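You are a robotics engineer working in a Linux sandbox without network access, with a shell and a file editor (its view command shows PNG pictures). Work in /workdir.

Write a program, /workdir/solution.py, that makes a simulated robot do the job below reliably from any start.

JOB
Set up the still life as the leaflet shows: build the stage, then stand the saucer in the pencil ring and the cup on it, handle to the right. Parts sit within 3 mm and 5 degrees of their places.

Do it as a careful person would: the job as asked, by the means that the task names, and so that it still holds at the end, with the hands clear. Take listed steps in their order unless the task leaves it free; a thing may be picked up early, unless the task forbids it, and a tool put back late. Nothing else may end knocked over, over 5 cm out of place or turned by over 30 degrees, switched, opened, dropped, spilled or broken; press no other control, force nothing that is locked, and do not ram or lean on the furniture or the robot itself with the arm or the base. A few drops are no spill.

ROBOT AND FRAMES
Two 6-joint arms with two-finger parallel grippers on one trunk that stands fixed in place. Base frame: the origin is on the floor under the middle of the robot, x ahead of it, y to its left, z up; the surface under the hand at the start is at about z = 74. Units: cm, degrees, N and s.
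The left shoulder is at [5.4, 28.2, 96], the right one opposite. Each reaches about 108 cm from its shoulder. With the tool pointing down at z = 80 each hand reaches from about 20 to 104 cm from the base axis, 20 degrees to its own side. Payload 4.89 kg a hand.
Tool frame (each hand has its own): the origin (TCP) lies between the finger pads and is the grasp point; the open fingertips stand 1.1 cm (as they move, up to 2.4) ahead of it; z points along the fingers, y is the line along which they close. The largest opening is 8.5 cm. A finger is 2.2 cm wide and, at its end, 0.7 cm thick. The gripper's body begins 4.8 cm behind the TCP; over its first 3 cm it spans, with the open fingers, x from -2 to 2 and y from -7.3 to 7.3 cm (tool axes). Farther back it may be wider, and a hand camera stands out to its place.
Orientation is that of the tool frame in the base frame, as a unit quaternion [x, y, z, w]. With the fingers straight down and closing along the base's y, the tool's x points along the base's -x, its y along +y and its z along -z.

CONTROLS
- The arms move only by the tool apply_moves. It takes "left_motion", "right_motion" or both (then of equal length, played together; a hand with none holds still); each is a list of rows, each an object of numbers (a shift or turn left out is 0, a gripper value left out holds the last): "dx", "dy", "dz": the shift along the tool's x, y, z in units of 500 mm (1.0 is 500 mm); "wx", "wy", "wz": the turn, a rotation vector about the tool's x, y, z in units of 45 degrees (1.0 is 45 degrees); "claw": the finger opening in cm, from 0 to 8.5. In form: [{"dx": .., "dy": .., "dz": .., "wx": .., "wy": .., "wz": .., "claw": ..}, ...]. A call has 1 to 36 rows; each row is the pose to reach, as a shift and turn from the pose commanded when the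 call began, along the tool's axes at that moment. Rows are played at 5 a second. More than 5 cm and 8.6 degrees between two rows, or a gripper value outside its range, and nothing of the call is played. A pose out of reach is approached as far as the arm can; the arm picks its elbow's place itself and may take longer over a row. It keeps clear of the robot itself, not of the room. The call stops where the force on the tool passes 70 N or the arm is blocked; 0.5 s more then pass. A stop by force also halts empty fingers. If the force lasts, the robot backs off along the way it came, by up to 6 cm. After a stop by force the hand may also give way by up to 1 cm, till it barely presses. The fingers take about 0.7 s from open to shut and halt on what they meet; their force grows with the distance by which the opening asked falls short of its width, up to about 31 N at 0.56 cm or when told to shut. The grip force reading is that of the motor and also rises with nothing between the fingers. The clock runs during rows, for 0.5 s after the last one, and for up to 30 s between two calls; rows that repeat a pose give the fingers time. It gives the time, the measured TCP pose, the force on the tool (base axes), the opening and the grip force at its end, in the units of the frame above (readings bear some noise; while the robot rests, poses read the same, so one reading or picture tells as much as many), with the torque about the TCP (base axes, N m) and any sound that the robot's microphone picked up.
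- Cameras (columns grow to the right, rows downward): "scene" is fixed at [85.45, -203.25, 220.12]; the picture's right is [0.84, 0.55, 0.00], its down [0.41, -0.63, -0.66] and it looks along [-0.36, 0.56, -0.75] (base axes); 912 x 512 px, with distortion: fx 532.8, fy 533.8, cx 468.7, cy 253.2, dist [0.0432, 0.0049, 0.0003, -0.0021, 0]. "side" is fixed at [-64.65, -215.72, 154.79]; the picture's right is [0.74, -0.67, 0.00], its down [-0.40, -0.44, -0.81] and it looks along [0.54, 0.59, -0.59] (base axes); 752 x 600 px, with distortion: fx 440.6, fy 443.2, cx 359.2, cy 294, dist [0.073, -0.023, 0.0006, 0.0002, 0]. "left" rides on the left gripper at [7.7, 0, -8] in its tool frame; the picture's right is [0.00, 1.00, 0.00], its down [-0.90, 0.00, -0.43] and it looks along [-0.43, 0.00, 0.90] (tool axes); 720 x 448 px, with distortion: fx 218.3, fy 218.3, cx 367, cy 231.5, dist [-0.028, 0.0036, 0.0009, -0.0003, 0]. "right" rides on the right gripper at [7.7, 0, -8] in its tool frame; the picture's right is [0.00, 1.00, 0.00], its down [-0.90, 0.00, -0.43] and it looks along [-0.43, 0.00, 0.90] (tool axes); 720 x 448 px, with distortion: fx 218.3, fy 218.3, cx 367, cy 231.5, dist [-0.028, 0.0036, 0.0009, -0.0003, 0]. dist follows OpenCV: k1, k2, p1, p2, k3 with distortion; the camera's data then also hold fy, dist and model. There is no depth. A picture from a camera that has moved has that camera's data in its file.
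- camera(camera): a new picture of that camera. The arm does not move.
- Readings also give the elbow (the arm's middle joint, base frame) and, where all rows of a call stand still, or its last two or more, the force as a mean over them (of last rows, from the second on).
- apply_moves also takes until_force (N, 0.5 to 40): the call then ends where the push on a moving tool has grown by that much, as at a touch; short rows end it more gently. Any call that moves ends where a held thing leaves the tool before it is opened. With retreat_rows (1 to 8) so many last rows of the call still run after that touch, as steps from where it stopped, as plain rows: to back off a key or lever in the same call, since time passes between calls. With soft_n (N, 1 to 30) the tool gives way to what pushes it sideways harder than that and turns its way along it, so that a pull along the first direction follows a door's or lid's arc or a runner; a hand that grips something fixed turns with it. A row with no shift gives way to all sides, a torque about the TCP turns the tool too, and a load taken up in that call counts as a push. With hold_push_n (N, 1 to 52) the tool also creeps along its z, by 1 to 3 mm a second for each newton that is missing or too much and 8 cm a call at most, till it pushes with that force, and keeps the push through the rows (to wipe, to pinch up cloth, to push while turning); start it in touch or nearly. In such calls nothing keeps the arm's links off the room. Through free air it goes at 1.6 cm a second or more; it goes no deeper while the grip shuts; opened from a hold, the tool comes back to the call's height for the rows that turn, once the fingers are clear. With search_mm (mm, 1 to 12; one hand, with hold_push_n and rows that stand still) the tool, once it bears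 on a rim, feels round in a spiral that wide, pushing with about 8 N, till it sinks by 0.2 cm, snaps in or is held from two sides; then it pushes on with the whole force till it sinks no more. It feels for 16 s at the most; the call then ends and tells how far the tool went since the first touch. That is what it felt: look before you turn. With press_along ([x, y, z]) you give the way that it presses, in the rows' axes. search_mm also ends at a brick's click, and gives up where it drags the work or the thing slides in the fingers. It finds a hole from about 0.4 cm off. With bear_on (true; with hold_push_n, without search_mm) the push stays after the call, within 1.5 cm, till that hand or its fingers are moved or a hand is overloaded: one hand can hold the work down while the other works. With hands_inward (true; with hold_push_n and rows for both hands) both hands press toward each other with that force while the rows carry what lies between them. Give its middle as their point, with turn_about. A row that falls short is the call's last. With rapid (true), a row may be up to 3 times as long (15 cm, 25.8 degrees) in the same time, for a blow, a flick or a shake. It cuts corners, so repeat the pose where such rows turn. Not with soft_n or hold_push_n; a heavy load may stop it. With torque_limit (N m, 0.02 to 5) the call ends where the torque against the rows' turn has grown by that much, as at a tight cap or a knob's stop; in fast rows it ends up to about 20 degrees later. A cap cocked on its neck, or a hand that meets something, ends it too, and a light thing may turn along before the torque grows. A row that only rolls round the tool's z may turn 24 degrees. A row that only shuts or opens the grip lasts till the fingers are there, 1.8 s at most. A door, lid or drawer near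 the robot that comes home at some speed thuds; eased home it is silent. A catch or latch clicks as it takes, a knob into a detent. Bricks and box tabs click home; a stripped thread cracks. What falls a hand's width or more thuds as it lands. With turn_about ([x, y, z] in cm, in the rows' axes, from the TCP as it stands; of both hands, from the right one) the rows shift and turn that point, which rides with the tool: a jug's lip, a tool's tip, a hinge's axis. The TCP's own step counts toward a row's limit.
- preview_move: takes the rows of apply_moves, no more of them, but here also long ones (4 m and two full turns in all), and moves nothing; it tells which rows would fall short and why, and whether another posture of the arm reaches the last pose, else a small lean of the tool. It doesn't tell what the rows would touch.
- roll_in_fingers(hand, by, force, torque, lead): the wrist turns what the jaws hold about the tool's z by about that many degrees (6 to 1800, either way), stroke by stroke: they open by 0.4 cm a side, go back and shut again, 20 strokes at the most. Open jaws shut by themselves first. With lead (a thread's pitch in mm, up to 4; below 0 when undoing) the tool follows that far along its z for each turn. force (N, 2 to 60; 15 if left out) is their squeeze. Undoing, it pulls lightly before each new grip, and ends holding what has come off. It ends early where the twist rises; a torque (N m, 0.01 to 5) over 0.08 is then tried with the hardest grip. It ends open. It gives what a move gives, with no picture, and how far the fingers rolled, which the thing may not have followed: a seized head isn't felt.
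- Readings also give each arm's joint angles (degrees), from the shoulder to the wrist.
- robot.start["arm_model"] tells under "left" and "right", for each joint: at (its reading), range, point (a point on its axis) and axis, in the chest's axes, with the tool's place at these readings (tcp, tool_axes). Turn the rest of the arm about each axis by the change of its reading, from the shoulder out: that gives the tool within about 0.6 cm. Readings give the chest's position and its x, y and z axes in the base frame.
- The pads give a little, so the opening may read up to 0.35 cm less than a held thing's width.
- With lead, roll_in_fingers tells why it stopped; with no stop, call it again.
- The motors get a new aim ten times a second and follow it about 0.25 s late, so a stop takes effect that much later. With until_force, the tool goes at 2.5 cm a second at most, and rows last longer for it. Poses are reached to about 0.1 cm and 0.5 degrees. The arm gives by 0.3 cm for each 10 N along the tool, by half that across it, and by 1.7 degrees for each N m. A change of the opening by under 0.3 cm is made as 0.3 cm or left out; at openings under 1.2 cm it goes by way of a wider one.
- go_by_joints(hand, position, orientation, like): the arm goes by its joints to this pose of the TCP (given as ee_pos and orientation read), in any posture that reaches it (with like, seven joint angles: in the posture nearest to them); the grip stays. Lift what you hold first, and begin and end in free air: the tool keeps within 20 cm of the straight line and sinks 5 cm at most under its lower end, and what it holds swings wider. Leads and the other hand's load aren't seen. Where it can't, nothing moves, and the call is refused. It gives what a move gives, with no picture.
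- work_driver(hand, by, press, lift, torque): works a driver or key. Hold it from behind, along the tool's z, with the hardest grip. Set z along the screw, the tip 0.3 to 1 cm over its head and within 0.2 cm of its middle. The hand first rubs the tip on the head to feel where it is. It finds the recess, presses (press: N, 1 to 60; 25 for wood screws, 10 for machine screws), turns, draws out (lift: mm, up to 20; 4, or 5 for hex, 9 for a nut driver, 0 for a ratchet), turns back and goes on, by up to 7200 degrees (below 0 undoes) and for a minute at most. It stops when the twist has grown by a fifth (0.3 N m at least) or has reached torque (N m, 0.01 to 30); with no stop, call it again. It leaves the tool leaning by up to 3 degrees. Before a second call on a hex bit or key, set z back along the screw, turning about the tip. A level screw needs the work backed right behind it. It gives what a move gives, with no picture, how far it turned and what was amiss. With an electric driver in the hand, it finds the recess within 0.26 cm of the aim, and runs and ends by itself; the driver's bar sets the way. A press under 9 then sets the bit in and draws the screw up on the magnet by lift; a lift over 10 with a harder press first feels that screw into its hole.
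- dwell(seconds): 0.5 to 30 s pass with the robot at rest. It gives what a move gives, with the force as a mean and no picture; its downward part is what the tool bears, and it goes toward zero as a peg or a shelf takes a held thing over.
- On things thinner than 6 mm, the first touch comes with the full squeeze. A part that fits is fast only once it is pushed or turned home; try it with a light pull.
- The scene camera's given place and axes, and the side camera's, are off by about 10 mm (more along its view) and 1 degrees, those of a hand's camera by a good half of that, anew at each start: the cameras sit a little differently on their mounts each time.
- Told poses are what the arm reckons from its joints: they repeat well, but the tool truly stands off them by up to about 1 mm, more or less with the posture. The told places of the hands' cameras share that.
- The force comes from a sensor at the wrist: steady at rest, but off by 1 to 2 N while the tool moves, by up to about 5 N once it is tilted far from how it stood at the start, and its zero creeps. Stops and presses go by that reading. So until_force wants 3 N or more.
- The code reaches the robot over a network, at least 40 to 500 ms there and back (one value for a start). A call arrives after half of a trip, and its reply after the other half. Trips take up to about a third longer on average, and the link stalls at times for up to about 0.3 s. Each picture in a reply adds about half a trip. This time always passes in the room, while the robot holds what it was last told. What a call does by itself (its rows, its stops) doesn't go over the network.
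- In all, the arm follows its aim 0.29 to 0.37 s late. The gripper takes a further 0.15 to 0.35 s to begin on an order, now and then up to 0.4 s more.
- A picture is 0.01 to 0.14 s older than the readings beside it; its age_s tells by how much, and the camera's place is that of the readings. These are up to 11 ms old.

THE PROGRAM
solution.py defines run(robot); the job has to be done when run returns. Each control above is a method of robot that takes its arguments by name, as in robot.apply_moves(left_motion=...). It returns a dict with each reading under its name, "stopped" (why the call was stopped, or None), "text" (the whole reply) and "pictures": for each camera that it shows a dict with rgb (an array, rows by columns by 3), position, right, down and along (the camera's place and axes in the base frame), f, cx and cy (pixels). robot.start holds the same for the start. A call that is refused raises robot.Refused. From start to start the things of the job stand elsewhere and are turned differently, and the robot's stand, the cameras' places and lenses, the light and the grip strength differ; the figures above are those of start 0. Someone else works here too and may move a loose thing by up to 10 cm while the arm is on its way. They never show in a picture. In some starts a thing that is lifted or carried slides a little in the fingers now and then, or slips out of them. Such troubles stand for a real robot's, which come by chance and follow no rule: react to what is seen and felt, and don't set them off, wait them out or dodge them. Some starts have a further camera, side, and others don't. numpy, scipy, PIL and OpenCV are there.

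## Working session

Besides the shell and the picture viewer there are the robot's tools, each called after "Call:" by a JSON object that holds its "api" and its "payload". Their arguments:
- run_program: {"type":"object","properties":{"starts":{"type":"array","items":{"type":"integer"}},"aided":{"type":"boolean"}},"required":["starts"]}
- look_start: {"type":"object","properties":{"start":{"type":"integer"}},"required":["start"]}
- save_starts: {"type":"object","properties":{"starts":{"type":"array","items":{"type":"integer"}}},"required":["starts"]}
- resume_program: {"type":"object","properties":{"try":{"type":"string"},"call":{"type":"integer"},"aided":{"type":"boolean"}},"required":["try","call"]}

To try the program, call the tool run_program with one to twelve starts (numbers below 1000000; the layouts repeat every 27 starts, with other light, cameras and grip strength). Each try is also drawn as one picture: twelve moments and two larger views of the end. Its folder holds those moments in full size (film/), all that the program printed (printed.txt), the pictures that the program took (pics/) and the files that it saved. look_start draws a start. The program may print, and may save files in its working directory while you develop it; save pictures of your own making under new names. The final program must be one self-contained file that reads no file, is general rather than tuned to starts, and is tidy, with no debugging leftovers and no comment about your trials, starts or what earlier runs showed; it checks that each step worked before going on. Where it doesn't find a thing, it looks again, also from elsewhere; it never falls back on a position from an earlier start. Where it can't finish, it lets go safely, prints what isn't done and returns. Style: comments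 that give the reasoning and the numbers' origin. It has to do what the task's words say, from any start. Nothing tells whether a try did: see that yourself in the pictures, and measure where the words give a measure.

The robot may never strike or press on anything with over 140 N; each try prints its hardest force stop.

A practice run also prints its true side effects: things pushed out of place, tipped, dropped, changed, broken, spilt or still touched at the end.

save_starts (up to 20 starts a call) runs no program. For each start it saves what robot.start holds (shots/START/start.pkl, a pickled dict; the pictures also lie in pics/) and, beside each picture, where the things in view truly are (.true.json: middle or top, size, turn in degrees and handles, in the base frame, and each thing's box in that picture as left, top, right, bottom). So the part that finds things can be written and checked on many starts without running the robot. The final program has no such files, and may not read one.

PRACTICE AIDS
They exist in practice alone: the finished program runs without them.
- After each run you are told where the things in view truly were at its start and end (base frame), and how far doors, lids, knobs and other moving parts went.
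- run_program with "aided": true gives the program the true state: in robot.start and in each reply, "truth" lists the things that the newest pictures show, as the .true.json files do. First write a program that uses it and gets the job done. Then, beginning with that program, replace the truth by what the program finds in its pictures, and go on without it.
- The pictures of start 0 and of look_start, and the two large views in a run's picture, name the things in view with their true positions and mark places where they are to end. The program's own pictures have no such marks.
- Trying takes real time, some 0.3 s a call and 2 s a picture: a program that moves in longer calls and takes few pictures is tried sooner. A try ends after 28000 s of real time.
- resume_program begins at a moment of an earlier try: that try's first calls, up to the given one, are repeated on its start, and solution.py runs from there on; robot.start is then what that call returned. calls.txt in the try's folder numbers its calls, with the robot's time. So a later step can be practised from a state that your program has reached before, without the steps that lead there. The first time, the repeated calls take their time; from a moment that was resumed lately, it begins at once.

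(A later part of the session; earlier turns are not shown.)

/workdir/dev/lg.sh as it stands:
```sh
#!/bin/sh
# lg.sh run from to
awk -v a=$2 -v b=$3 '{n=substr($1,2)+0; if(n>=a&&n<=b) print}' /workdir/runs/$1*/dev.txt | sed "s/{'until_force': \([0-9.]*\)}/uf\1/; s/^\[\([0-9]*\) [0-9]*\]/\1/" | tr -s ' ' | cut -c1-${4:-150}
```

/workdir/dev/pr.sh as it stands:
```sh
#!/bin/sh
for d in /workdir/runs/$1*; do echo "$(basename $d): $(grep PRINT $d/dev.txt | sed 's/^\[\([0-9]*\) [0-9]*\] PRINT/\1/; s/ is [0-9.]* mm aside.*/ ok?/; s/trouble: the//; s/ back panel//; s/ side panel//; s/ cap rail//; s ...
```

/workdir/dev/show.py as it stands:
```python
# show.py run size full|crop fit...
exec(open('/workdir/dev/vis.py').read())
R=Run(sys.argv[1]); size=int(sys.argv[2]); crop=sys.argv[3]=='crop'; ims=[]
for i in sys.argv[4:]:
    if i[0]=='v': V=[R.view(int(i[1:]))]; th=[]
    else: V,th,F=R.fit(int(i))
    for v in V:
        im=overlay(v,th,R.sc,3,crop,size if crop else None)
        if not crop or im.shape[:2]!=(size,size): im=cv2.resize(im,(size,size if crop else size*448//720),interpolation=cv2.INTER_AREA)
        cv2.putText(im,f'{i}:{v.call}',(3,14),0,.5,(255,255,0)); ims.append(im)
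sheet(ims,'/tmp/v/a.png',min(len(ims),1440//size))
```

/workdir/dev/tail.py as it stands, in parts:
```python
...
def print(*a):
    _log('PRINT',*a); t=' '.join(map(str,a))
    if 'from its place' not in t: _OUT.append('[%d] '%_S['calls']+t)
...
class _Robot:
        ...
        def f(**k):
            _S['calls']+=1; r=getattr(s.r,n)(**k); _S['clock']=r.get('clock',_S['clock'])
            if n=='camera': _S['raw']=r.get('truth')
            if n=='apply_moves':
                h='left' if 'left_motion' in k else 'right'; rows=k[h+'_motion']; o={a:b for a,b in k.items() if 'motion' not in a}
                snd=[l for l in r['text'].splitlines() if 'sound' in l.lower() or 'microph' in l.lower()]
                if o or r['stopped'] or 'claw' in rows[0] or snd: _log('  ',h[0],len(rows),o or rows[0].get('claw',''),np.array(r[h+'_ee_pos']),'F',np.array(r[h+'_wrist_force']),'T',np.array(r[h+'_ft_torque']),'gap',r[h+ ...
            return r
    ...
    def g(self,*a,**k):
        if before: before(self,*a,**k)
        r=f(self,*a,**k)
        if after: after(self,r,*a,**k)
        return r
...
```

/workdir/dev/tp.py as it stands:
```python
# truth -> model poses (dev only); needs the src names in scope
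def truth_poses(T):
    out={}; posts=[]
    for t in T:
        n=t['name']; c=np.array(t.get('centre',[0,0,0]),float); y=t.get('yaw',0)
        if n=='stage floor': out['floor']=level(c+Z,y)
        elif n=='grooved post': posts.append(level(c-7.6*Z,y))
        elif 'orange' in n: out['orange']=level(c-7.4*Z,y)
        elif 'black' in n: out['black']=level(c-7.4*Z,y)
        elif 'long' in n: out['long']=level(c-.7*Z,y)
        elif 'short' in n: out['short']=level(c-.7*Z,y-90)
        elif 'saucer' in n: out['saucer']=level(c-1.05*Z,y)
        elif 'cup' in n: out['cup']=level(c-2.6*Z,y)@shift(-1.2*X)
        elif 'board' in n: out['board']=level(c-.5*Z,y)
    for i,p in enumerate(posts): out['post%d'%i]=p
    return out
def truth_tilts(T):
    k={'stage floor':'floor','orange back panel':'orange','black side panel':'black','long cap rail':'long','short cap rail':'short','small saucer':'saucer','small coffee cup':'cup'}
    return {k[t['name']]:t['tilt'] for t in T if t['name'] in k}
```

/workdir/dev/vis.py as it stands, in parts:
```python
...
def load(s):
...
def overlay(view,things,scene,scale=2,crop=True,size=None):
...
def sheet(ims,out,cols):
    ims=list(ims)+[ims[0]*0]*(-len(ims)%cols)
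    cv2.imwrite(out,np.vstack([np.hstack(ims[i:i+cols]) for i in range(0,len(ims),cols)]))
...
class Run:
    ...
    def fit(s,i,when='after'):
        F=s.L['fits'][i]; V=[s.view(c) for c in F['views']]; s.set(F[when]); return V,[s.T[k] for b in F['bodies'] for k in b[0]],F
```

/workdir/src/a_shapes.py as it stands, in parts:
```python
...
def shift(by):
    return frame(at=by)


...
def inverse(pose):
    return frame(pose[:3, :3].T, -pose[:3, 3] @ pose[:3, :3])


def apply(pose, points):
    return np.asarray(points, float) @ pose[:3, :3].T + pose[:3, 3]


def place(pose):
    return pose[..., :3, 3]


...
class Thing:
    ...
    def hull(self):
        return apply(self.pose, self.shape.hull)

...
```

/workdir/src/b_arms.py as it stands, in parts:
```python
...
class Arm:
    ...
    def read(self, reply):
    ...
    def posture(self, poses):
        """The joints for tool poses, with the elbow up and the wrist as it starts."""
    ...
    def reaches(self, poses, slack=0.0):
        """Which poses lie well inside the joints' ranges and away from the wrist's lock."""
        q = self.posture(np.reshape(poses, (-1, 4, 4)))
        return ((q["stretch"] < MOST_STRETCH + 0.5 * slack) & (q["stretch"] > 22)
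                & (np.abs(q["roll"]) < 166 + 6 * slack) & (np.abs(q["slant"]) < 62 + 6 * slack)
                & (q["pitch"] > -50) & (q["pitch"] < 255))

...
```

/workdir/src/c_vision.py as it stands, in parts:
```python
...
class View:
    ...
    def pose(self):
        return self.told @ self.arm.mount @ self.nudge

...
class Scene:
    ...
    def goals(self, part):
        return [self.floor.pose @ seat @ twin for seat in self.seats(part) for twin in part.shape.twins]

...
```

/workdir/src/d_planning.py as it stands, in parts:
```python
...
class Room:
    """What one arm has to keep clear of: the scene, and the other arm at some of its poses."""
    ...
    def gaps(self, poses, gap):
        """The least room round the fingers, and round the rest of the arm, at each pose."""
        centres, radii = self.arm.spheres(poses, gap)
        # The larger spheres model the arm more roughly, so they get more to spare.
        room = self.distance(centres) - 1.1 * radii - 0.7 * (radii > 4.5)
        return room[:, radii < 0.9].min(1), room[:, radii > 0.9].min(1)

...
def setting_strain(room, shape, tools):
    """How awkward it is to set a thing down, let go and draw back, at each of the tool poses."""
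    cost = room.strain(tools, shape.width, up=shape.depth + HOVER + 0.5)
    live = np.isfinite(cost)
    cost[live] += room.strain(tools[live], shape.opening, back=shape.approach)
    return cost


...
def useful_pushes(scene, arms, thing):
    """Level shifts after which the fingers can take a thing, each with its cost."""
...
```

Call:
{"api": "run_program", "payload": {"starts": [2,7,8,9,10,11], "aided": true}}

```text
start 2: the program ran to its end; ended at 1247 s after 489 calls; force stops 0; side effects: none; picture: runs/029_start2/film.png
truly, at the start (base frame, cm): stage floor middle [84.8, 10.2, 76.2], turned 95.0 degrees; grooved post middle [86.1, 51.5, 84.9], turned -86.0 degrees; grooved post middle [86.6, 44.5, 84.9], turned -86.0 degrees; grooved post middle [87.2, 37.5, 84.9], turned -86.0 degrees; orange back panel middle [94.1, -18.1, 82.6], turned -86.0 degrees; black side panel middle [72.6, 31.2, 82.6], turned 4.0 degrees; long cap rail middle [86.8, -23.2, 75.9], turned -106.0 degrees; short cap rail middle [65.9, 44.5, 75.9], turned -11.0 degrees; small saucer middle [67.3, -12.0, 76.2], turned -153.0 degrees; small coffee cup middle [70.7, -29.8, 77.8], turned -65.0 degrees; still life work board middle [79.1, 11.9, 75.7], turned -86.0 degrees
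truly, at the end (base frame, cm): stage floor middle [70.2, 10.6, 76.2], turned -85.0 degrees; grooved post middle [61.6, 19.6, 84.9], turned -85.0 degrees; grooved post middle [77.1, 21.1, 84.9], turned -84.0 degrees; grooved post middle [78.9, 1.6, 84.9], turned 95.0 degrees; orange back panel middle [78.1, 11.3, 84.6], turned -84.0 degrees; black side panel middle [69.4, 20.3, 84.6], turned 5.0 degrees; long cap rail middle [78.0, 11.3, 92.9], turned -85.0 degrees; short cap rail middle [69.3, 20.4, 92.9], turned -85.0 degrees; small saucer middle [69.1, 10.0, 78.2], turned -156.0 degrees; small coffee cup middle [69.1, 8.9, 80.2], turned -85.0 degrees
[152] DROP orange 8
[153] trouble: the orange back panel has slipped out of the fingers
[170] tip up by right
[192] pass on from right
[244] DROP black 9
[245] trouble: the black side panel has slipped out of the fingers
[304] DROP long 13
[417] trouble: the saucer has been moved
[489] the still life is set up
calls 489 pics 135 cpu 85

start 7: the program ran to its end; ended at 1330 s after 499 calls; force stops 0; side effects: none; picture: runs/029_start7/film.png
truly, at the start (base frame, cm): stage floor middle [71.6, -5.8, 76.2], turned -7.0 degrees; grooved post middle [92.3, 37.5, 84.9], turned -90.0 degrees; grooved post middle [92.2, 30.5, 84.9], turned -90.0 degrees; grooved post middle [92.2, 23.5, 84.9], turned -90.0 degrees; orange back panel middle [94.6, -32.5, 82.6], turned -90.0 degrees; black side panel middle [77.2, 18.4, 82.6], turned 0.0 degrees; long cap rail middle [87.4, -31.4, 75.9], turned -90.0 degrees; short cap rail middle [69.4, 32.6, 75.9], turned 59.0 degrees; small saucer middle [74.9, -23.9, 76.2], turned -90.0 degrees; small coffee cup middle [68.5, -43.2, 77.8], turned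 -87.0 degrees; still life work board middle [82.1, -1.4, 75.7], turned -90.0 degrees; stretcher work board middle [89.0, 12.0, 65.1], turned -90.0 degrees
truly, at the end (base frame, cm): stage floor middle [76.5, -1.5, 76.2], turned -92.0 degrees; grooved post middle [69.0, 8.5, 84.9], turned -92.0 degrees; grooved post middle [84.6, 8.0, 84.9], turned -92.0 degrees; grooved post middle [84.0, -11.6, 84.9], turned 179.0 degrees; orange back panel middle [84.2, -1.8, 84.6], turned -92.0 degrees; black side panel middle [76.8, 8.2, 84.6], turned -2.0 degrees; long cap rail middle [84.3, -1.8, 92.9], turned -92.0 degrees; short cap rail middle [76.7, 8.3, 92.9], turned -92.0 degrees; small saucer middle [75.3, -2.0, 78.2], turned -85.0 degrees; small coffee cup middle [75.2, -3.3, 80.2], turned -92.0 degrees
[165] DROP orange 13
[166] trouble: the orange back panel has slipped out of the fingers
[241] DROP black 5
[242] trouble: the black side panel has slipped out of the fingers
[300] DROP long 5
[301] trouble: the long cap rail has slipped out of the fingers
[327] trouble: the long cap rail has slipped out of the fingers
[389] trouble: the short cap rail has slipped out of the fingers
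[499] the still life is set up
calls 499 pics 135 cpu 98

start 8: the program ran to its end; ended at 1569 s after 606 calls; force stops 0; side effects: none; picture: runs/029_start8/film.png
truly, at the start (base frame, cm): stage floor middle [71.8, 7.0, 76.2], turned 166.0 degrees; grooved post middle [91.1, 40.0, 84.9], turned -89.0 degrees; grooved post middle [91.2, 33.0, 84.9], turned -89.0 degrees; grooved post middle [91.3, 26.0, 84.9], turned -89.0 degrees; orange back panel middle [94.8, -29.9, 82.6], turned -89.0 degrees; black side panel middle [76.4, 20.6, 82.6], turned 1.0 degrees; long cap rail middle [87.5, -29.0, 75.9], turned -89.0 degrees; short cap rail middle [98.7, 34.3, 75.3], turned 5.0 degrees; small saucer middle [76.5, -18.7, 76.2], turned -44.0 degrees; small coffee cup middle [70.2, -38.1, 77.8], turned -105.0 degrees
truly, at the end (base frame, cm): stage floor middle [77.4, 0.6, 76.2], turned -100.0 degrees; grooved post middle [83.3, -10.5, 84.9], turned -100.0 degrees; grooved post middle [86.8, 8.8, 84.9], turned -100.0 degrees; grooved post middle [71.5, 11.6, 84.9], turned -10.0 degrees; orange back panel middle [85.0, -0.8, 84.6], turned -100.0 degrees; black side panel middle [79.2, 10.2, 84.6], turned -10.0 degrees; long cap rail middle [85.1, -0.8, 92.9], turned -100.0 degrees; short cap rail middle [101.6, 42.3, 75.2], turned 15.0 degrees; small saucer middle [76.5, -18.6, 76.2], turned -45.0 degrees; small coffee cup middle [70.2, -38.1, 77.8], turned -105.0 degrees
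[161] DROP orange 12
[162] trouble: the orange back panel has slipped out of the fingers
[187] pass on from right
[233] trouble: the orange back panel is not in its place
[260] pass on from right
[282] once more: there is no clear way for the left arm
[282] pass on from left
[605] trouble: the short cap rail lies where the fingers cannot take it
[606] not in place: short cap rail, saucer, cup
calls 606 pics 177 cpu 158

start 9: the program ran to its end; ended at 1122 s after 458 calls; force stops 0; side effects: none; picture: runs/029_start9/film.png
truly, at the start (base frame, cm): stage floor middle [87.9, 6.9, 76.2], turned 78.0 degrees; grooved post middle [90.7, 41.4, 84.9], turned -90.0 degrees; grooved post middle [90.7, 34.4, 84.9], turned -90.0 degrees; grooved post middle [90.7, 27.4, 84.9], turned -90.0 degrees; orange back panel middle [93.5, -28.6, 82.6], turned -90.0 degrees; black side panel middle [75.7, 22.1, 82.6], turned 0.0 degrees; long cap rail middle [86.3, -27.6, 75.9], turned -90.0 degrees; short cap rail middle [73.4, 39.9, 75.9], turned -127.0 degrees; small saucer middle [73.8, -20.1, 76.2], turned -90.0 degrees; small coffee cup middle [69.8, -36.7, 77.8], turned -116.0 degrees; still life work board middle [80.7, 2.4, 75.7], turned -90.0 degrees
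truly, at the end (base frame, cm): stage floor middle [75.9, 1.6, 76.2], turned -90.0 degrees; grooved post middle [68.1, 11.5, 84.9], turned -91.0 degrees; grooved post middle [83.7, 11.4, 84.9], turned -90.0 degrees; grooved post middle [83.6, -8.2, 84.9], turned 90.0 degrees; orange back panel middle [83.7, 1.5, 84.6], turned 89.0 degrees; black side panel middle [75.9, 11.4, 84.6], turned 0.0 degrees; long cap rail middle [83.7, 1.6, 92.9], turned -90.0 degrees; short cap rail middle [75.9, 11.4, 92.9], turned -90.0 degrees; small saucer middle [74.6, 1.2, 78.2], turned -89.0 degrees; small coffee cup middle [74.7, -0.1, 80.2], turned -90.0 degrees
[156] DROP orange 10
[157] trouble: the orange back panel has slipped out of the fingers
[220] DROP black 6
[221] trouble: the black side panel has slipped out of the fingers
[281] DROP long 5
[282] trouble: the long cap rail has slipped out of the fingers
[339] DROP short 5
[340] trouble: the short cap rail has slipped out of the fingers
[458] the still life is set up
calls 458 pics 125 cpu 79

start 10: the program ran to its end; ended at 1320 s after 487 calls; force stops 0; side effects: none; picture: runs/029_start10/film.png
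truly, at the start (base frame, cm): stage floor middle [86.0, 4.9, 76.2], turned -87.0 degrees; grooved post middle [93.3, 44.4, 84.9], turned -87.0 degrees; grooved post middle [93.7, 37.4, 84.9], turned -87.0 degrees; grooved post middle [94.1, 30.4, 84.9], turned -87.0 degrees; orange back panel middle [100.0, -25.3, 82.6], turned -87.0 degrees; black side panel middle [79.4, 24.3, 82.6], turned 3.0 degrees; long cap rail middle [94.0, -32.0, 75.9], turned -75.0 degrees; short cap rail middle [69.9, 19.0, 75.9], turned 93.0 degrees; small saucer middle [81.4, -16.9, 76.2], turned 98.0 degrees; small coffee cup middle [80.7, -38.2, 77.8], turned -129.0 degrees
truly, at the end (base frame, cm): stage floor middle [76.2, 3.5, 76.2], turned -88.0 degrees; grooved post middle [84.4, -6.0, 84.9], turned -88.0 degrees; grooved post middle [67.9, 13.0, 84.9], turned -87.0 degrees; grooved post middle [83.5, 13.7, 84.9], turned -88.0 degrees; orange back panel middle [84.0, 3.8, 84.6], turned -88.0 degrees; black side panel middle [75.7, 13.4, 84.6], turned 3.0 degrees; long cap rail middle [84.0, 3.8, 92.9], turned -87.0 degrees; short cap rail middle [75.7, 13.4, 92.9], turned -87.0 degrees; small saucer middle [75.0, 3.0, 78.2], turned 93.0 degrees; small coffee cup middle [75.1, 1.8, 80.2], turned -87.0 degrees
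[153] DROP orange 10
[154] trouble: the orange back panel has slipped out of the fingers
[177] trouble: the fingers missed the orange back panel
[202] pass on from right
[251] DROP black 10
[252] trouble: the black side panel has slipped out of the fingers
[317] DROP long 11
[381] trouble: the short cap rail has slipped out of the fingers
[487] the still life is set up
calls 487 pics 134 cpu 83

start 11: the program ran to its end; ended at 1638 s after 820 calls; force stops 0; side effects: stage post2 on the floor; picture: runs/029_start11/film.png
truly, at the start (base frame, cm): stage floor middle [73.9, -4.1, 76.2], turned 31.0 degrees; grooved post middle [92.0, 35.0, 84.9], turned -90.0 degrees; grooved post middle [92.0, 28.0, 84.9], turned -90.0 degrees; grooved post middle [92.0, 21.0, 84.9], turned -90.0 degrees; orange back panel middle [94.7, -35.0, 82.6], turned -90.0 degrees; black side panel middle [77.0, 15.7, 82.6], turned 0.0 degrees; long cap rail middle [82.4, -31.4, 75.9], turned 89.0 degrees; short cap rail middle [83.8, 32.4, 75.9], turned -19.0 degrees; small saucer middle [71.4, -26.9, 76.2], turned 11.0 degrees; small coffee cup middle [78.2, -53.3, 76.1], turned -172.0 degrees; still life work board middle [82.0, -4.0, 75.7], turned -90.0 degrees
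truly, at the end (base frame, cm): stage floor middle [73.3, -8.9, 76.2], turned -92.0 degrees; grooved post middle [80.8, -18.9, 84.9], turned 178.0 degrees; grooved post middle [81.4, 0.7, 84.9], turned -92.0 degrees; grooved post middle [26.4, -0.3, 4.7], turned -104.0 degrees; orange back panel middle [91.9, -42.9, 82.6], turned -90.0 degrees; black side panel middle [73.0, 0.2, 77.5], turned -1.0 degrees; long cap rail middle [80.3, -39.4, 75.9], turned 90.0 degrees; short cap rail middle [81.2, 24.4, 75.9], turned -18.0 degrees; small saucer middle [69.3, -35.0, 76.2], turned 12.0 degrees; small coffee cup middle [78.2, -57.6, 76.1], turned -176.0 degrees
[52] trouble: the post has slipped out of the fingers
[256] once more: the post does not go in
[354] once more: the post does not go in
[469] once more: the post does not go in
[570] once more: the post does not go in
[620] trouble: the post is not in its place
[687] trouble: the post is not in its place
[818] trouble: the post was not found
[820] not in place: post, orange back panel, black side panel, long cap rail, short cap rail, saucer, cup
calls 820 pics 270 cpu 184
```

```bash
cd /workdir; dev/pr.sh 029_start8 | cut -c1-900; dev/pr.sh 029_start11 | cut -c1-900; dev/lg.sh 029_start11 50 165 140 | grep -v "aligned\| uf12 " | head -70
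```

```text
029_start8: 161 DROP orange 12; 162 orange slip; 187 pass on from right; 224 the orange ok?; 229 the orange ok?; 233 the orange ok?; 233 orange is not in its place; 260 pass on from right; 282 once more: there is no clear way for the left arm; 282 pass on from left; 338 DROP black 6; 339 black slip; 393 the black ok?; 409 DROP long 6; 410 long slip; 431 long has been moved; 475 the long ok?; 482 nudge short; 504 DROP short 3; 505 short slip; 522 nudge short; 522 short stuck; 538 nudge short; 538 short stuck; 555 short stuck; 
029_start11: 52 post slip; 256 once more: the post does not go in; 354 once more: the post does not go in; 469 once more: the post does not go in; 620 post is not in its place; 687 post is not in its place; 708 post was not found; 730 post was not found; 752 post was not found; 
50 l 4 0 [91.88 21.04 90.72] F [0.6 0.2 0.5] T [ 0.01 0.07 -0.01] gap 2.4 
51 l 9 uf30 [91.88 21.05 94.16] F [ 0.6 0.2 -0.7] T [ 0. 0.03 -0.01] gap 2.4 
52 l 17 [85.94 12.53 99.06] F [ 0.9 0.5 -0.5] T [-0.02 0.06 -0.02] gap 0.0 stopped in row 7 (left hand): the held thing left the tool; 
52 PRINT trouble: the post has slipped out of the fingers
61 fit#30 [56, 57, 60, 61] [0.18] board err [0.34 4.06 0.12] [0. 0. 0.2]
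61 seek#31 post [56, 57, 60, 61] 0.59 post0 err [ 0.1 0.06 -0.28] [-0.1 -0.6 1.5]
61 seek#32 post [56, 57, 60, 61] 0.52 post1 err [0.11 0.29 0.9 ] [-1. -0.9 6.5]
61 seek#33 post [56, 57, 60, 61] 0.58 post2 err [0.08 0.12 0.01] [-0.3 -0.2 -0.4]
61 === mount post
66 fit#34 [64, 66] [0.7] post0 err [ 0.01 0.08 -0.24] [-0.1 0.3 0.7]
66 grasp left [91.14 29.79 90.37] z [-0. -0. -1.] x [ 0. 1. -0.] skew 0
67 l 4 4.0 [ 93.43 31.72 102.48] F [ 0.3 0.7 -0.3] T [-0.08 0.01 -0.02] gap 3.99 
70 l 17 uf8 [91.11 29.78 90.42] F [0. 0.4 0.6] T [-0.07 0. 0. ] gap 3.99 
71 l 4 0 [91.11 29.79 90.42] F [0. 0. 0.7] T [ 0.01 -0.01 -0.02] gap 2.4 
72 l 9 uf30 [91.13 29.75 93.88] F [ 0.1 -0.2 -1. ] T [ 0.02 0.01 -0.01] gap 2.4 
74 l 8 uf5 [77.36 6.76 94.86] F [0.1 0.2 0.4] T [-0.03 0. -0.01] gap 2.4 
79 fit#35 [76, 78, 79] [0.37] floor err [-1.57 2.83 0.12] [ 0. 0. -0.3]
79 seek#36 stage floor [76, 78, 79] 0.78 floor err [0.04 0.03 0.1 ] [ 0. 0. -0.4]
79 load#37 [76, 78, 79] 0.58 post0 err [0.06 0.08 0.09] [0.7 0.3 0.5]
79 hold change [ 0.03 0.06 -0.26] [-0. 0. -0.]
79 fit#38 [76, 78, 79] [0.58 0.78] post0 err [0.06 0.08 0.09] [0.6 0.2 0.4] floor err [0.04 0.03 0.1 ] [ 0. 0. -0.4]
82 l 9 uf5 [76.99 2.61 94.51] F [-0.3 0.4 0.4] T [-0.06 -0.04 0. ] gap 2.4 
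87 fit#39 [84, 86, 87] [0.83] floor err [0.06 0.05 0.1 ] [ 0. 0. -0.4]
87 load#40 [84, 86, 87] 0.73 post0 err [0.03 0.06 0.01] [-0. -0.2 0.3]
87 hold change [-0. 0.02 0.06] [-0. -0. 0.]
87 fit#41 [84, 86, 87] [0.73 0.83] post0 err [0.02 0.07 0.04] [-0. -0.1 0.3] floor err [0.06 0.05 0.1 ] [ 0. 0. -0.4]
89 l 9 uf4 [77. 2.56 91.66] F [ 0.7 0.6 -0.6] T [ 0.1 -0.15 0. ] gap 2.4 
90 l 5 uf15 [76.93 2.62 91.13] F [1.5 1.2 0.4] T [-0.01 -0.19 -0.01] gap 2.4 
91 l 13 uf8 [76.97 2.61 90.44] F [0.3 0.6 1.2] T [ 0.02 -0.1 -0.01] gap 2.4 stopped in row 13 (left hand): the force on the tool changed
92 l 4 4.0 [76.97 2.61 90.44] F [0.1 0.2 0.4] T [-0.02 0.02 0. ] gap 3.99 
95 fit#42 [94, 95] [0.72 0.81] post0 err [-0.01 0.08 0.05] [-0. 0.1 0.1] floor err [0.05 0.04 0.1 ] [ 0. 0. -0.4]
95 PRINT the post is 0.4 mm aside, 0.4 mm up and 0.5 degrees from its place
95 === turn floor
95 grasp right [76.87 2.6 90.63] z [ 0.22 0.13 -0.97] x [-0.83 -0.5 -0.26] skew 0
97 r 4 4.0 [62.15 2.07 87.59] F [-1.3 -1.2 0.1] T [ 0.17 -0.11 0.18] gap 4.05 
100 r 16 uf8 [76.93 2.57 90.67] F [-0.1 -0.6 0.2] T [ 0.08 -0.02 0.01] gap 4.05 
101 r 4 0 [76.93 2.56 90.68] F [-0.3 -0.7 0.5] T [ 0.08 -0.06 0. ] gap 2.4 
107 r 4 4.0 [ 82.23 -14.19 90.76] F [0.2 0.2 0.1] T [-0.02 0.04 0.01] gap 4.05 
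112 fit#43 [110, 112] [0.84 0.65] floor err [0.08 0.02 0.1 ] [-0. 0. -0.3] post0 err [-0.01 -0.05 0.07] [-0.1 0.1 -1.2]
112 === mount post
117 fit#44 [115, 117] [0.56] post1 err [-0.02 0.11 0.9 ] [-0.4 -0.2 2.5]
117 seek#45 black side panel [115, 117] 0.21 black err [ 1.58 -6.91 -4.77] [-75.9 53.7 -77.2]
117 grasp left [90.95 23. 91.48] z [ 0.01 -0.27 -0.96] x [-0.02 0.96 -0.27] skew 0
118 l 4 4.0 [ 90.14 19.46 104.18] F [0.4 0.4 0.1] T [-0.02 0.03 -0.02] gap 3.99 
122 l 16 uf8 [91. 22.99 91.51] F [0.3 0.8 0.3] T [-0.09 0.05 0. ] gap 3.99 
123 l 4 0 [91. 22.99 91.52] F [0.4 0.9 0.3] T [-0.12 0.07 -0.05] gap 2.4 
124 l 9 uf30 [90.96 22.98 95.01] F [-0.1 0.6 -1.1] T [-0.09 -0.01 0.01] gap 2.4 
126 l 8 uf5 [82.31 5.77 94.82] F [ 0.1 0.4 -0.1] T [-0.04 0.02 0. ] gap 2.4 
127 fit#46 [127] [0.46] floor err [0.08 0.15 0.1 ] [-0. 0. -0.1]
127 seek#47 stage floor [127] 0.47 floor err [0.05 0.13 0.06] [-0. 0. -0.2]
127 load#48 [127] 0.62 post1 err [ 0.05 0.09 -0.09] [ 2.1 0.2 -0.7]
127 hold change [0.26 0.05 1. ] [0. 2. 0.]
127 fit#49 [127] [0.62 0.48 0.24] post1 err [ 0.04 0.08 -0.08] [ 2.1 0.2 -0.8] floor err [0.03 0.11 0.06] [-0. 0. -0.3]
130 l 9 uf4 [82.16 5.86 92.85] F [ 0.2 0.5 -0.8] T [-0.06 0.05 0. ] gap 2.4 
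131 l 6 uf15 [82.2 5.92 92.27] F [0.2 0.1 0.1] T [-0.15 0.05 -0.01] gap 2.4 
132 l 13 uf8 [82.22 5.92 91.51] F [-0.2 0. 5.4] T [-0.11 0.15 -0.02] gap 2.4 
133 l 4 4.0 [82.22 5.92 91.51] F [0.2 0.5 0.1] T [-0.04 0.02 0. ] gap 3.99 
136 fit#50 [135, 136] [0.58 0.69] post1 err [ 0.01 0.1 -0.03] [-0.4 0.1 -0.7] floor err [0.05 0.09 0.06] [-0. 0. -0.3]
136 PRINT the post is 0.5 mm aside, 0.1 mm up and 0.6 degrees from its place
136 === mount post
141 fit#51 [138, 141] [0.6] post2 err [ 0. 0.12 -0.01] [-0.1 -0.1 -0.7]
141 seek#52 black side panel [138, 141] 0.26 black err [-3.09 30.79 -6.31] [ 84. 52.8 -53.5]
141 grasp left [90.73 15.83 90.57] z [ 0.26 -0. -0.97] x [-0.97 0.01 -0.26] skew 0
142 l 4 4.0 [78.95 4.96 99.82] F [0.3 0.4 0.2] T [-0.08 0.04 0. ] gap 3.99 
145 l 17 uf8 [90.75 15.85 90.61] F [0.8 0.4 0.2] T [-0.04 0.11 -0.04] gap 3.99 
146 l 4 0 [90.75 15.85 90.61] F [0.7 0.2 0.3] T [-0.07 0.1 -0.02] gap 2.4 
147 l 9 uf30 [90.74 15.85 94.05] F [ 0.9 0.6 -0.9] T [-0.04 0.08 -0.03] gap 2.4 
149 l 9 uf5 [66.39 6.13 96.13] F [ 1. 7.5 -1.7] T [0.96 0.04 0.32] gap 2.79 stopped in row 7 (left hand): the force on the tool changed 
155 fit#53 [152, 154, 155] [0.31] floor err [0.07 2.34 0.06] [-0. 0. -0.4]
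155 seek#54 stage floor [152, 154, 155] 0.74 floor err [ 0.07 -0.03 0.09] [-0. -0. -0.2]
```

```bash
cd /workdir && cat > dev/track.py <<'E'
# track.py RUN name... : when things truly moved (aided runs)
import pickle,sys,glob,numpy as np
L=pickle.load(open(glob.glob(f'/workdir/runs/{sys.argv[1]}')[0]+'/log.pkl','rb')); last={}
for v in L['views']:
    for t in v['truth'] or []:
        if any(n in t['name'] for n in sys.argv[2:]):
            c=np.r_[t['centre'],t['yaw']/5]; k=t['name']
            if k not in last or np.abs(c-last[k][1]).max()>.35: print(last.get(k,[0])[0],'->',v['call'],k,t['centre'],t['yaw'],t.get('tilt')); last[k]=[v['call'],c]
            last[k][0]=v['call']
E
python3 dev/track.py 029_start11 "life work" black "stage floor" | head -40; dev/lg.sh 029_start11 42 50 140;  grep -n "^ *\(5[0-9]\|6[01]\)[ :.]" runs/029_start11/calls.txt | cut -c1-160
```

```text
0 -> 3 stage floor [73.9, -4.1, 76.2] 31.0 0
0 -> 3 black side panel [77.0, 15.7, 82.6] 0.0 2
0 -> 3 still life work board [82.0, -4.0, 75.7] -90.0 0
45 -> 56 stage floor [72.5, -9.1, 76.2] 31.0 0
45 -> 56 black side panel [75.9, 11.4, 82.6] -1.0 4
45 -> 56 still life work board [80.6, -9.1, 75.7] -91.0 0
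95 -> 110 stage floor [74.4, -4.2, 76.2] -90.0 0
117 -> 127 black side panel [75.0, 10.5, 82.6] -1.0 4
141 -> 152 stage floor [73.4, -7.2, 76.2] -89.0 0
141 -> 152 black side panel [73.2, 6.6, 83.4] 0.0 12
141 -> 152 still life work board [79.7, -12.0, 75.7] -90.0 0
152 -> 154 black side panel [73.5, 5.8, 83.5] 0.0 18
155 -> 160 stage floor [73.3, -8.9, 76.2] -92.0 0
155 -> 160 black side panel [72.9, 0.5, 77.5] -4.0 91
668 -> 676 black side panel [73.0, 0.2, 77.5] -1.0 91
45 fit#29 [43, 45] [0.71] post0 err [-0.03 0.07 0.08] [-0.2 0.4 0.5]
45 grasp left [91.86 21.1 90.66] z [ 0.25 -0. -0.97] x [-0.97 -0.01 -0.25] skew 0
46 l 4 4.0 [95.98 24.26 99.88] F [ 0.8 1. -0.2] T [-0.11 0.07 -0.06] gap 3.99 
49 l 17 uf8 [91.88 21.03 90.71] F [0.3 0.4 0.6] T [-0.03 0.04 -0.02] gap 3.99 
50 l 4 0 [91.88 21.04 90.72] F [0.6 0.2 0.5] T [ 0.01 0.07 -0.01] gap 2.4 
50:50 128.3 s apply_moves
51:51 130.9 s apply_moves
52:52 133.3 s apply_moves
53:53 136.8 s apply_moves
54:54 142.4 s apply_moves
55:55 148.1 s apply_moves
56:56 148.3 s camera
57:57 148.7 s camera
58:58 154.4 s apply_moves
59:59 160.1 s apply_moves
60:60 160.3 s camera
61:61 160.7 s camera
```

```bash
cd /workdir && python3 dev/track.py 029_start8 "life work" short "stage floor" | head -20; dev/lg.sh 029_start8 200 233 150 | grep -v "uf12 .*gap [0-9.]* $"; dev/lg.sh 029_start11 606 614 150
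```

```text
0 -> 3 stage floor [71.8, 7.0, 76.2] 166.0 0
0 -> 3 short cap rail [98.7, 34.3, 75.3] 5.0 37
0 -> 3 still life work board [81.6, 0.9, 75.7] -89.0 0
75 -> 91 stage floor [75.5, 2.5, 76.2] -90.0 0
209 -> 223 stage floor [77.4, 0.6, 76.2] -100.0 0
482 -> 490 short cap rail [98.3, 43.2, 74.7] 2.0 0
499 -> 509 short cap rail [101.6, 42.3, 75.2] 15.0 90
204 l 5 uf5 [ 83.37 2.81 108.95] F [-1. 0.1 -1.4] T [-0.05 -0.13 0.05] gap 0.41 
209 fit#55 [206, 208, 209] [0.76] floor err [0.05 0.03 0.07] [-0. 0. 0.]
209 load#56 [206, 208, 209] 0.74 orange err [-0.02 0.04 0.09] [-3.9 0.3 0.4]
209 hold change [-0.11 0.05 0.46] [ 0. 4. -0.]
209 fit#57 [206, 208, 209] [0.74 0.85 0.63 0.69 0.69] orange err [-0.01 0.05 0.16] [-3.9 0.2 0.4] floor err [0.06 0.05 0.07] [-0. 0. 0.]
213 aligned [-0.04 0.03 -0.09] at [83.33 -6.43 92.59]
214 l 12 uf4 [ 83.32 2.44 106.6 ] F [-0.8 3.5 5.5] T [-0.53 -0.13 0.06] gap 0.41 
216 aligned [-0.03 0.02 0.01] at [83.29 11.54 92.57]
217 l 12 uf4 [ 83.36 1.96 105.69] F [-0.7 4.5 5.7] T [-0.46 -0.11 0.04] gap 0.41 
218 l 8 uf15 [ 83.38 2.76 105.55] F [-1.3 1.6 0.3] T [-0.06 -0.18 0.06] gap 0.41 
220 l 14 uf8 [83.37 2.7 92.58] F [-0.8 2.8 0.1] T [-0.36 -0.12 0.09] gap 0.41 stopped in row 7 (left hand): the force on the tool changed 
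221 l 4 2.4 [83.35 2.63 92.69] F [-0.7 2. 1.6] T [-0.18 -0.1 0.03] gap 2.41 
224 fit#58 [223, 224] [0.31 0.13] orange err [-0.65 -0.71 -0.77] [-0.3 -0.5 89.5] floor err [-1.45 1.99 0.07] [-0. 0. 9.9]
224 PRINT the orange back panel is 5.1 mm aside, 8.6 mm up and 0.7 degrees from its place
229 fit#59 [227, 229] [0.16 0.12] orange err [10.19 -0.1 8.16] [ 1.4 -0. -89.6] floor err [-0.91 1.87 0.07] [-0. 0. 9.6]
229 PRINT the orange back panel is 5.4 mm aside, 8.9 mm up and 5.0 degrees from its place
233 fit#60 [227, 229, 231, 233] [0.12 0.11] orange err [10.32 0.06 8.19] [ 1.3 0.7 -90.2] floor err [-0.92 1.75 0.07] [-0. 0. 10.2]
233 PRINT the orange back panel is 5.3 mm aside, 9.2 mm up and 3.9 degrees from its place
233 PRINT trouble: the orange back panel is not in its place
606 l 15 uf8 [65.6 1.08 92.82] F [0.4 0. 1.6] T [ 0.01 -0.06 0. ] gap 2.4 stopped in row 7 (left hand): the force on the tool changed 
607 l 4 4.0 [65.55 1.07 92.8 ] F [-0.2 0.1 0.6] T [-0.02 0. 0.01] gap 3.99 
610 fit#192 [609, 610] [0.27 0.74] post2 err [-4.94 0.33 6.82] [-1.4 -0.1 -0.9] floor err [0.13 0.05 0.09] [-0. -0. 0.4]
610 PRINT the post is 0.9 mm aside, 8.3 mm up and 1.5 degrees from its place
```

```bash
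cd /workdir && cat > /tmp/t.py <<'E'
exec(open('/workdir/dev/vis.py').read())
R=Run('029_start8'); V,th,F=R.fit(57); sc=R.sc; arms=list(R.arms.values()); A=arms[0]; t=sc.back_panel
tool=sc.goals(t)[0]@inverse(A.hold); print(tool); room=Room(sc,A)
print(setting_strain(room,t.shape,tool[None]),room.gaps(np.array([tool,tool@shift(-2*Z),tool@shift(-4.5*Z)]),2.4))
i=[i for i,F in enumerate(R.L['fits']) if F['after']['call']==522][0]
V,(t,),F=R.fit(i); print(t.name,t.pose,t.hull.min(0),t.hull.max(0)); print(apply(inverse(sc.board.pose),t.hull).min(0),apply(inverse(sc.board.pose),t.hull).max(0))
print(useful_pushes(sc,arms,t))
picks=t.pose@np.array([g[0] for g in t.shape.grasps])
room=Room(sc,A,without=[t]); ok=A.reaches(picks); f,rst=room.gaps(picks,3.5); q=A.posture(picks)
for i in np.argsort(-np.minimum(np.minimum(f,rst),0)*30+q['stretch'])[:5]: print(place(picks[i]),picks[i][:3,2],ok[i],f[i].round(2),rst[i].round(2),[round(float(q[k][i])) for k in('stretch','roll','slant','pitch')])
sheet([cv2.resize(overlay(v,[t],sc,2,False),(480,298)) for v in V],'/tmp/v/a.png',3)
E
python3 /tmp/t.py
```

```text
[[-0.   -1.   -0.   83.42]
 [-0.95  0.   -0.31  2.85]
 [ 0.31  0.   -0.95 91.85]
 [ 0.    0.    0.    1.  ]]
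[inf] (array([6.82, 6.52, 6.56]), array([5.03, 5.82, 6.43]))
short cap rail [[-0.98 -0.18 -0.02 78.69]
 [ 0.18 -0.98 -0.08  9.69]
 [-0.   -0.08  1.   77.29]
 [ 0.    0.    0.    1.  ]] [69.6   6.79 77.18] [87.75 12.49 78.8 ]
[-11.84 -12.08   1.91] [-5.94  6.06  3.54]
[(np.float64(12.130683222378273), array([-7.38,  1.35,  0.  ]))]
[70.86 11.04 80.16] [ 0.7  -0.13 -0.71] True -0.24 -0.04 [47, 4, 4, 200]
[72.42 10.9  80.3 ] [ 0.69 -0.19 -0.7 ] True -0.2 -0.22 [48, 7, -1, 199]
[70.89 11.18 80.3 ] [ 0.69 -0.19 -0.7 ] True -0.28 0.27 [47, 7, -1, 201]
[70.91 11.31 80.43] [ 0.67 -0.25 -0.69] True -0.34 0.56 [46, 9, -6, 202]
[72.44 11.03 80.43] [ 0.67 -0.25 -0.69] True -0.17 -0.37 [48, 9, -6, 200]
```

View /tmp/v/a.png

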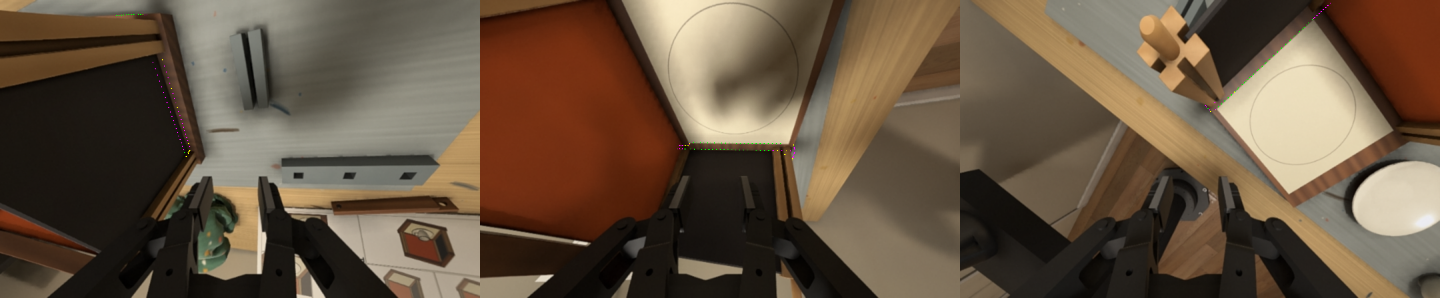

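```bash
cd /workdir && dev/lg.sh 029_start8 210 213 150; dev/lg.sh 029_start8 219 219 150; python3 dev/track.py 029_start8 orange | sed -n 4,9p; python3 dev/show.py 029_start8 360 full 57 v223
```

```text
210 l 7 uf12 [ 83.36 2.21 107.98] F [-0.9 1.5 4.6] T [-0.57 -0.12 0.04] gap 0.41 
213 aligned [-0.04 0.03 -0.09] at [83.33 -6.43 92.59]
219 l 29 uf12 [83.38 2.71 92.62] F [-0.8 4.3 3.2] T [-0.42 -0.14 0.13] gap 0.41 
194 -> 206 orange back panel [83.3, 2.0, 101.7] -90.0 176
209 -> 223 orange back panel [83.9, 3.2, 86.3] 0.0 90
224 -> 227 orange back panel [85.3, 3.5, 86.2] 6.0 90
227 -> 229 orange back panel [73.6, 2.7, 77.4] -176.0 90
255 -> 264 orange back panel [72.9, 1.9, 94.3] -146.0 151
267 -> 278 orange back panel [84.3, 2.3, 102.3] -90.0 180
```

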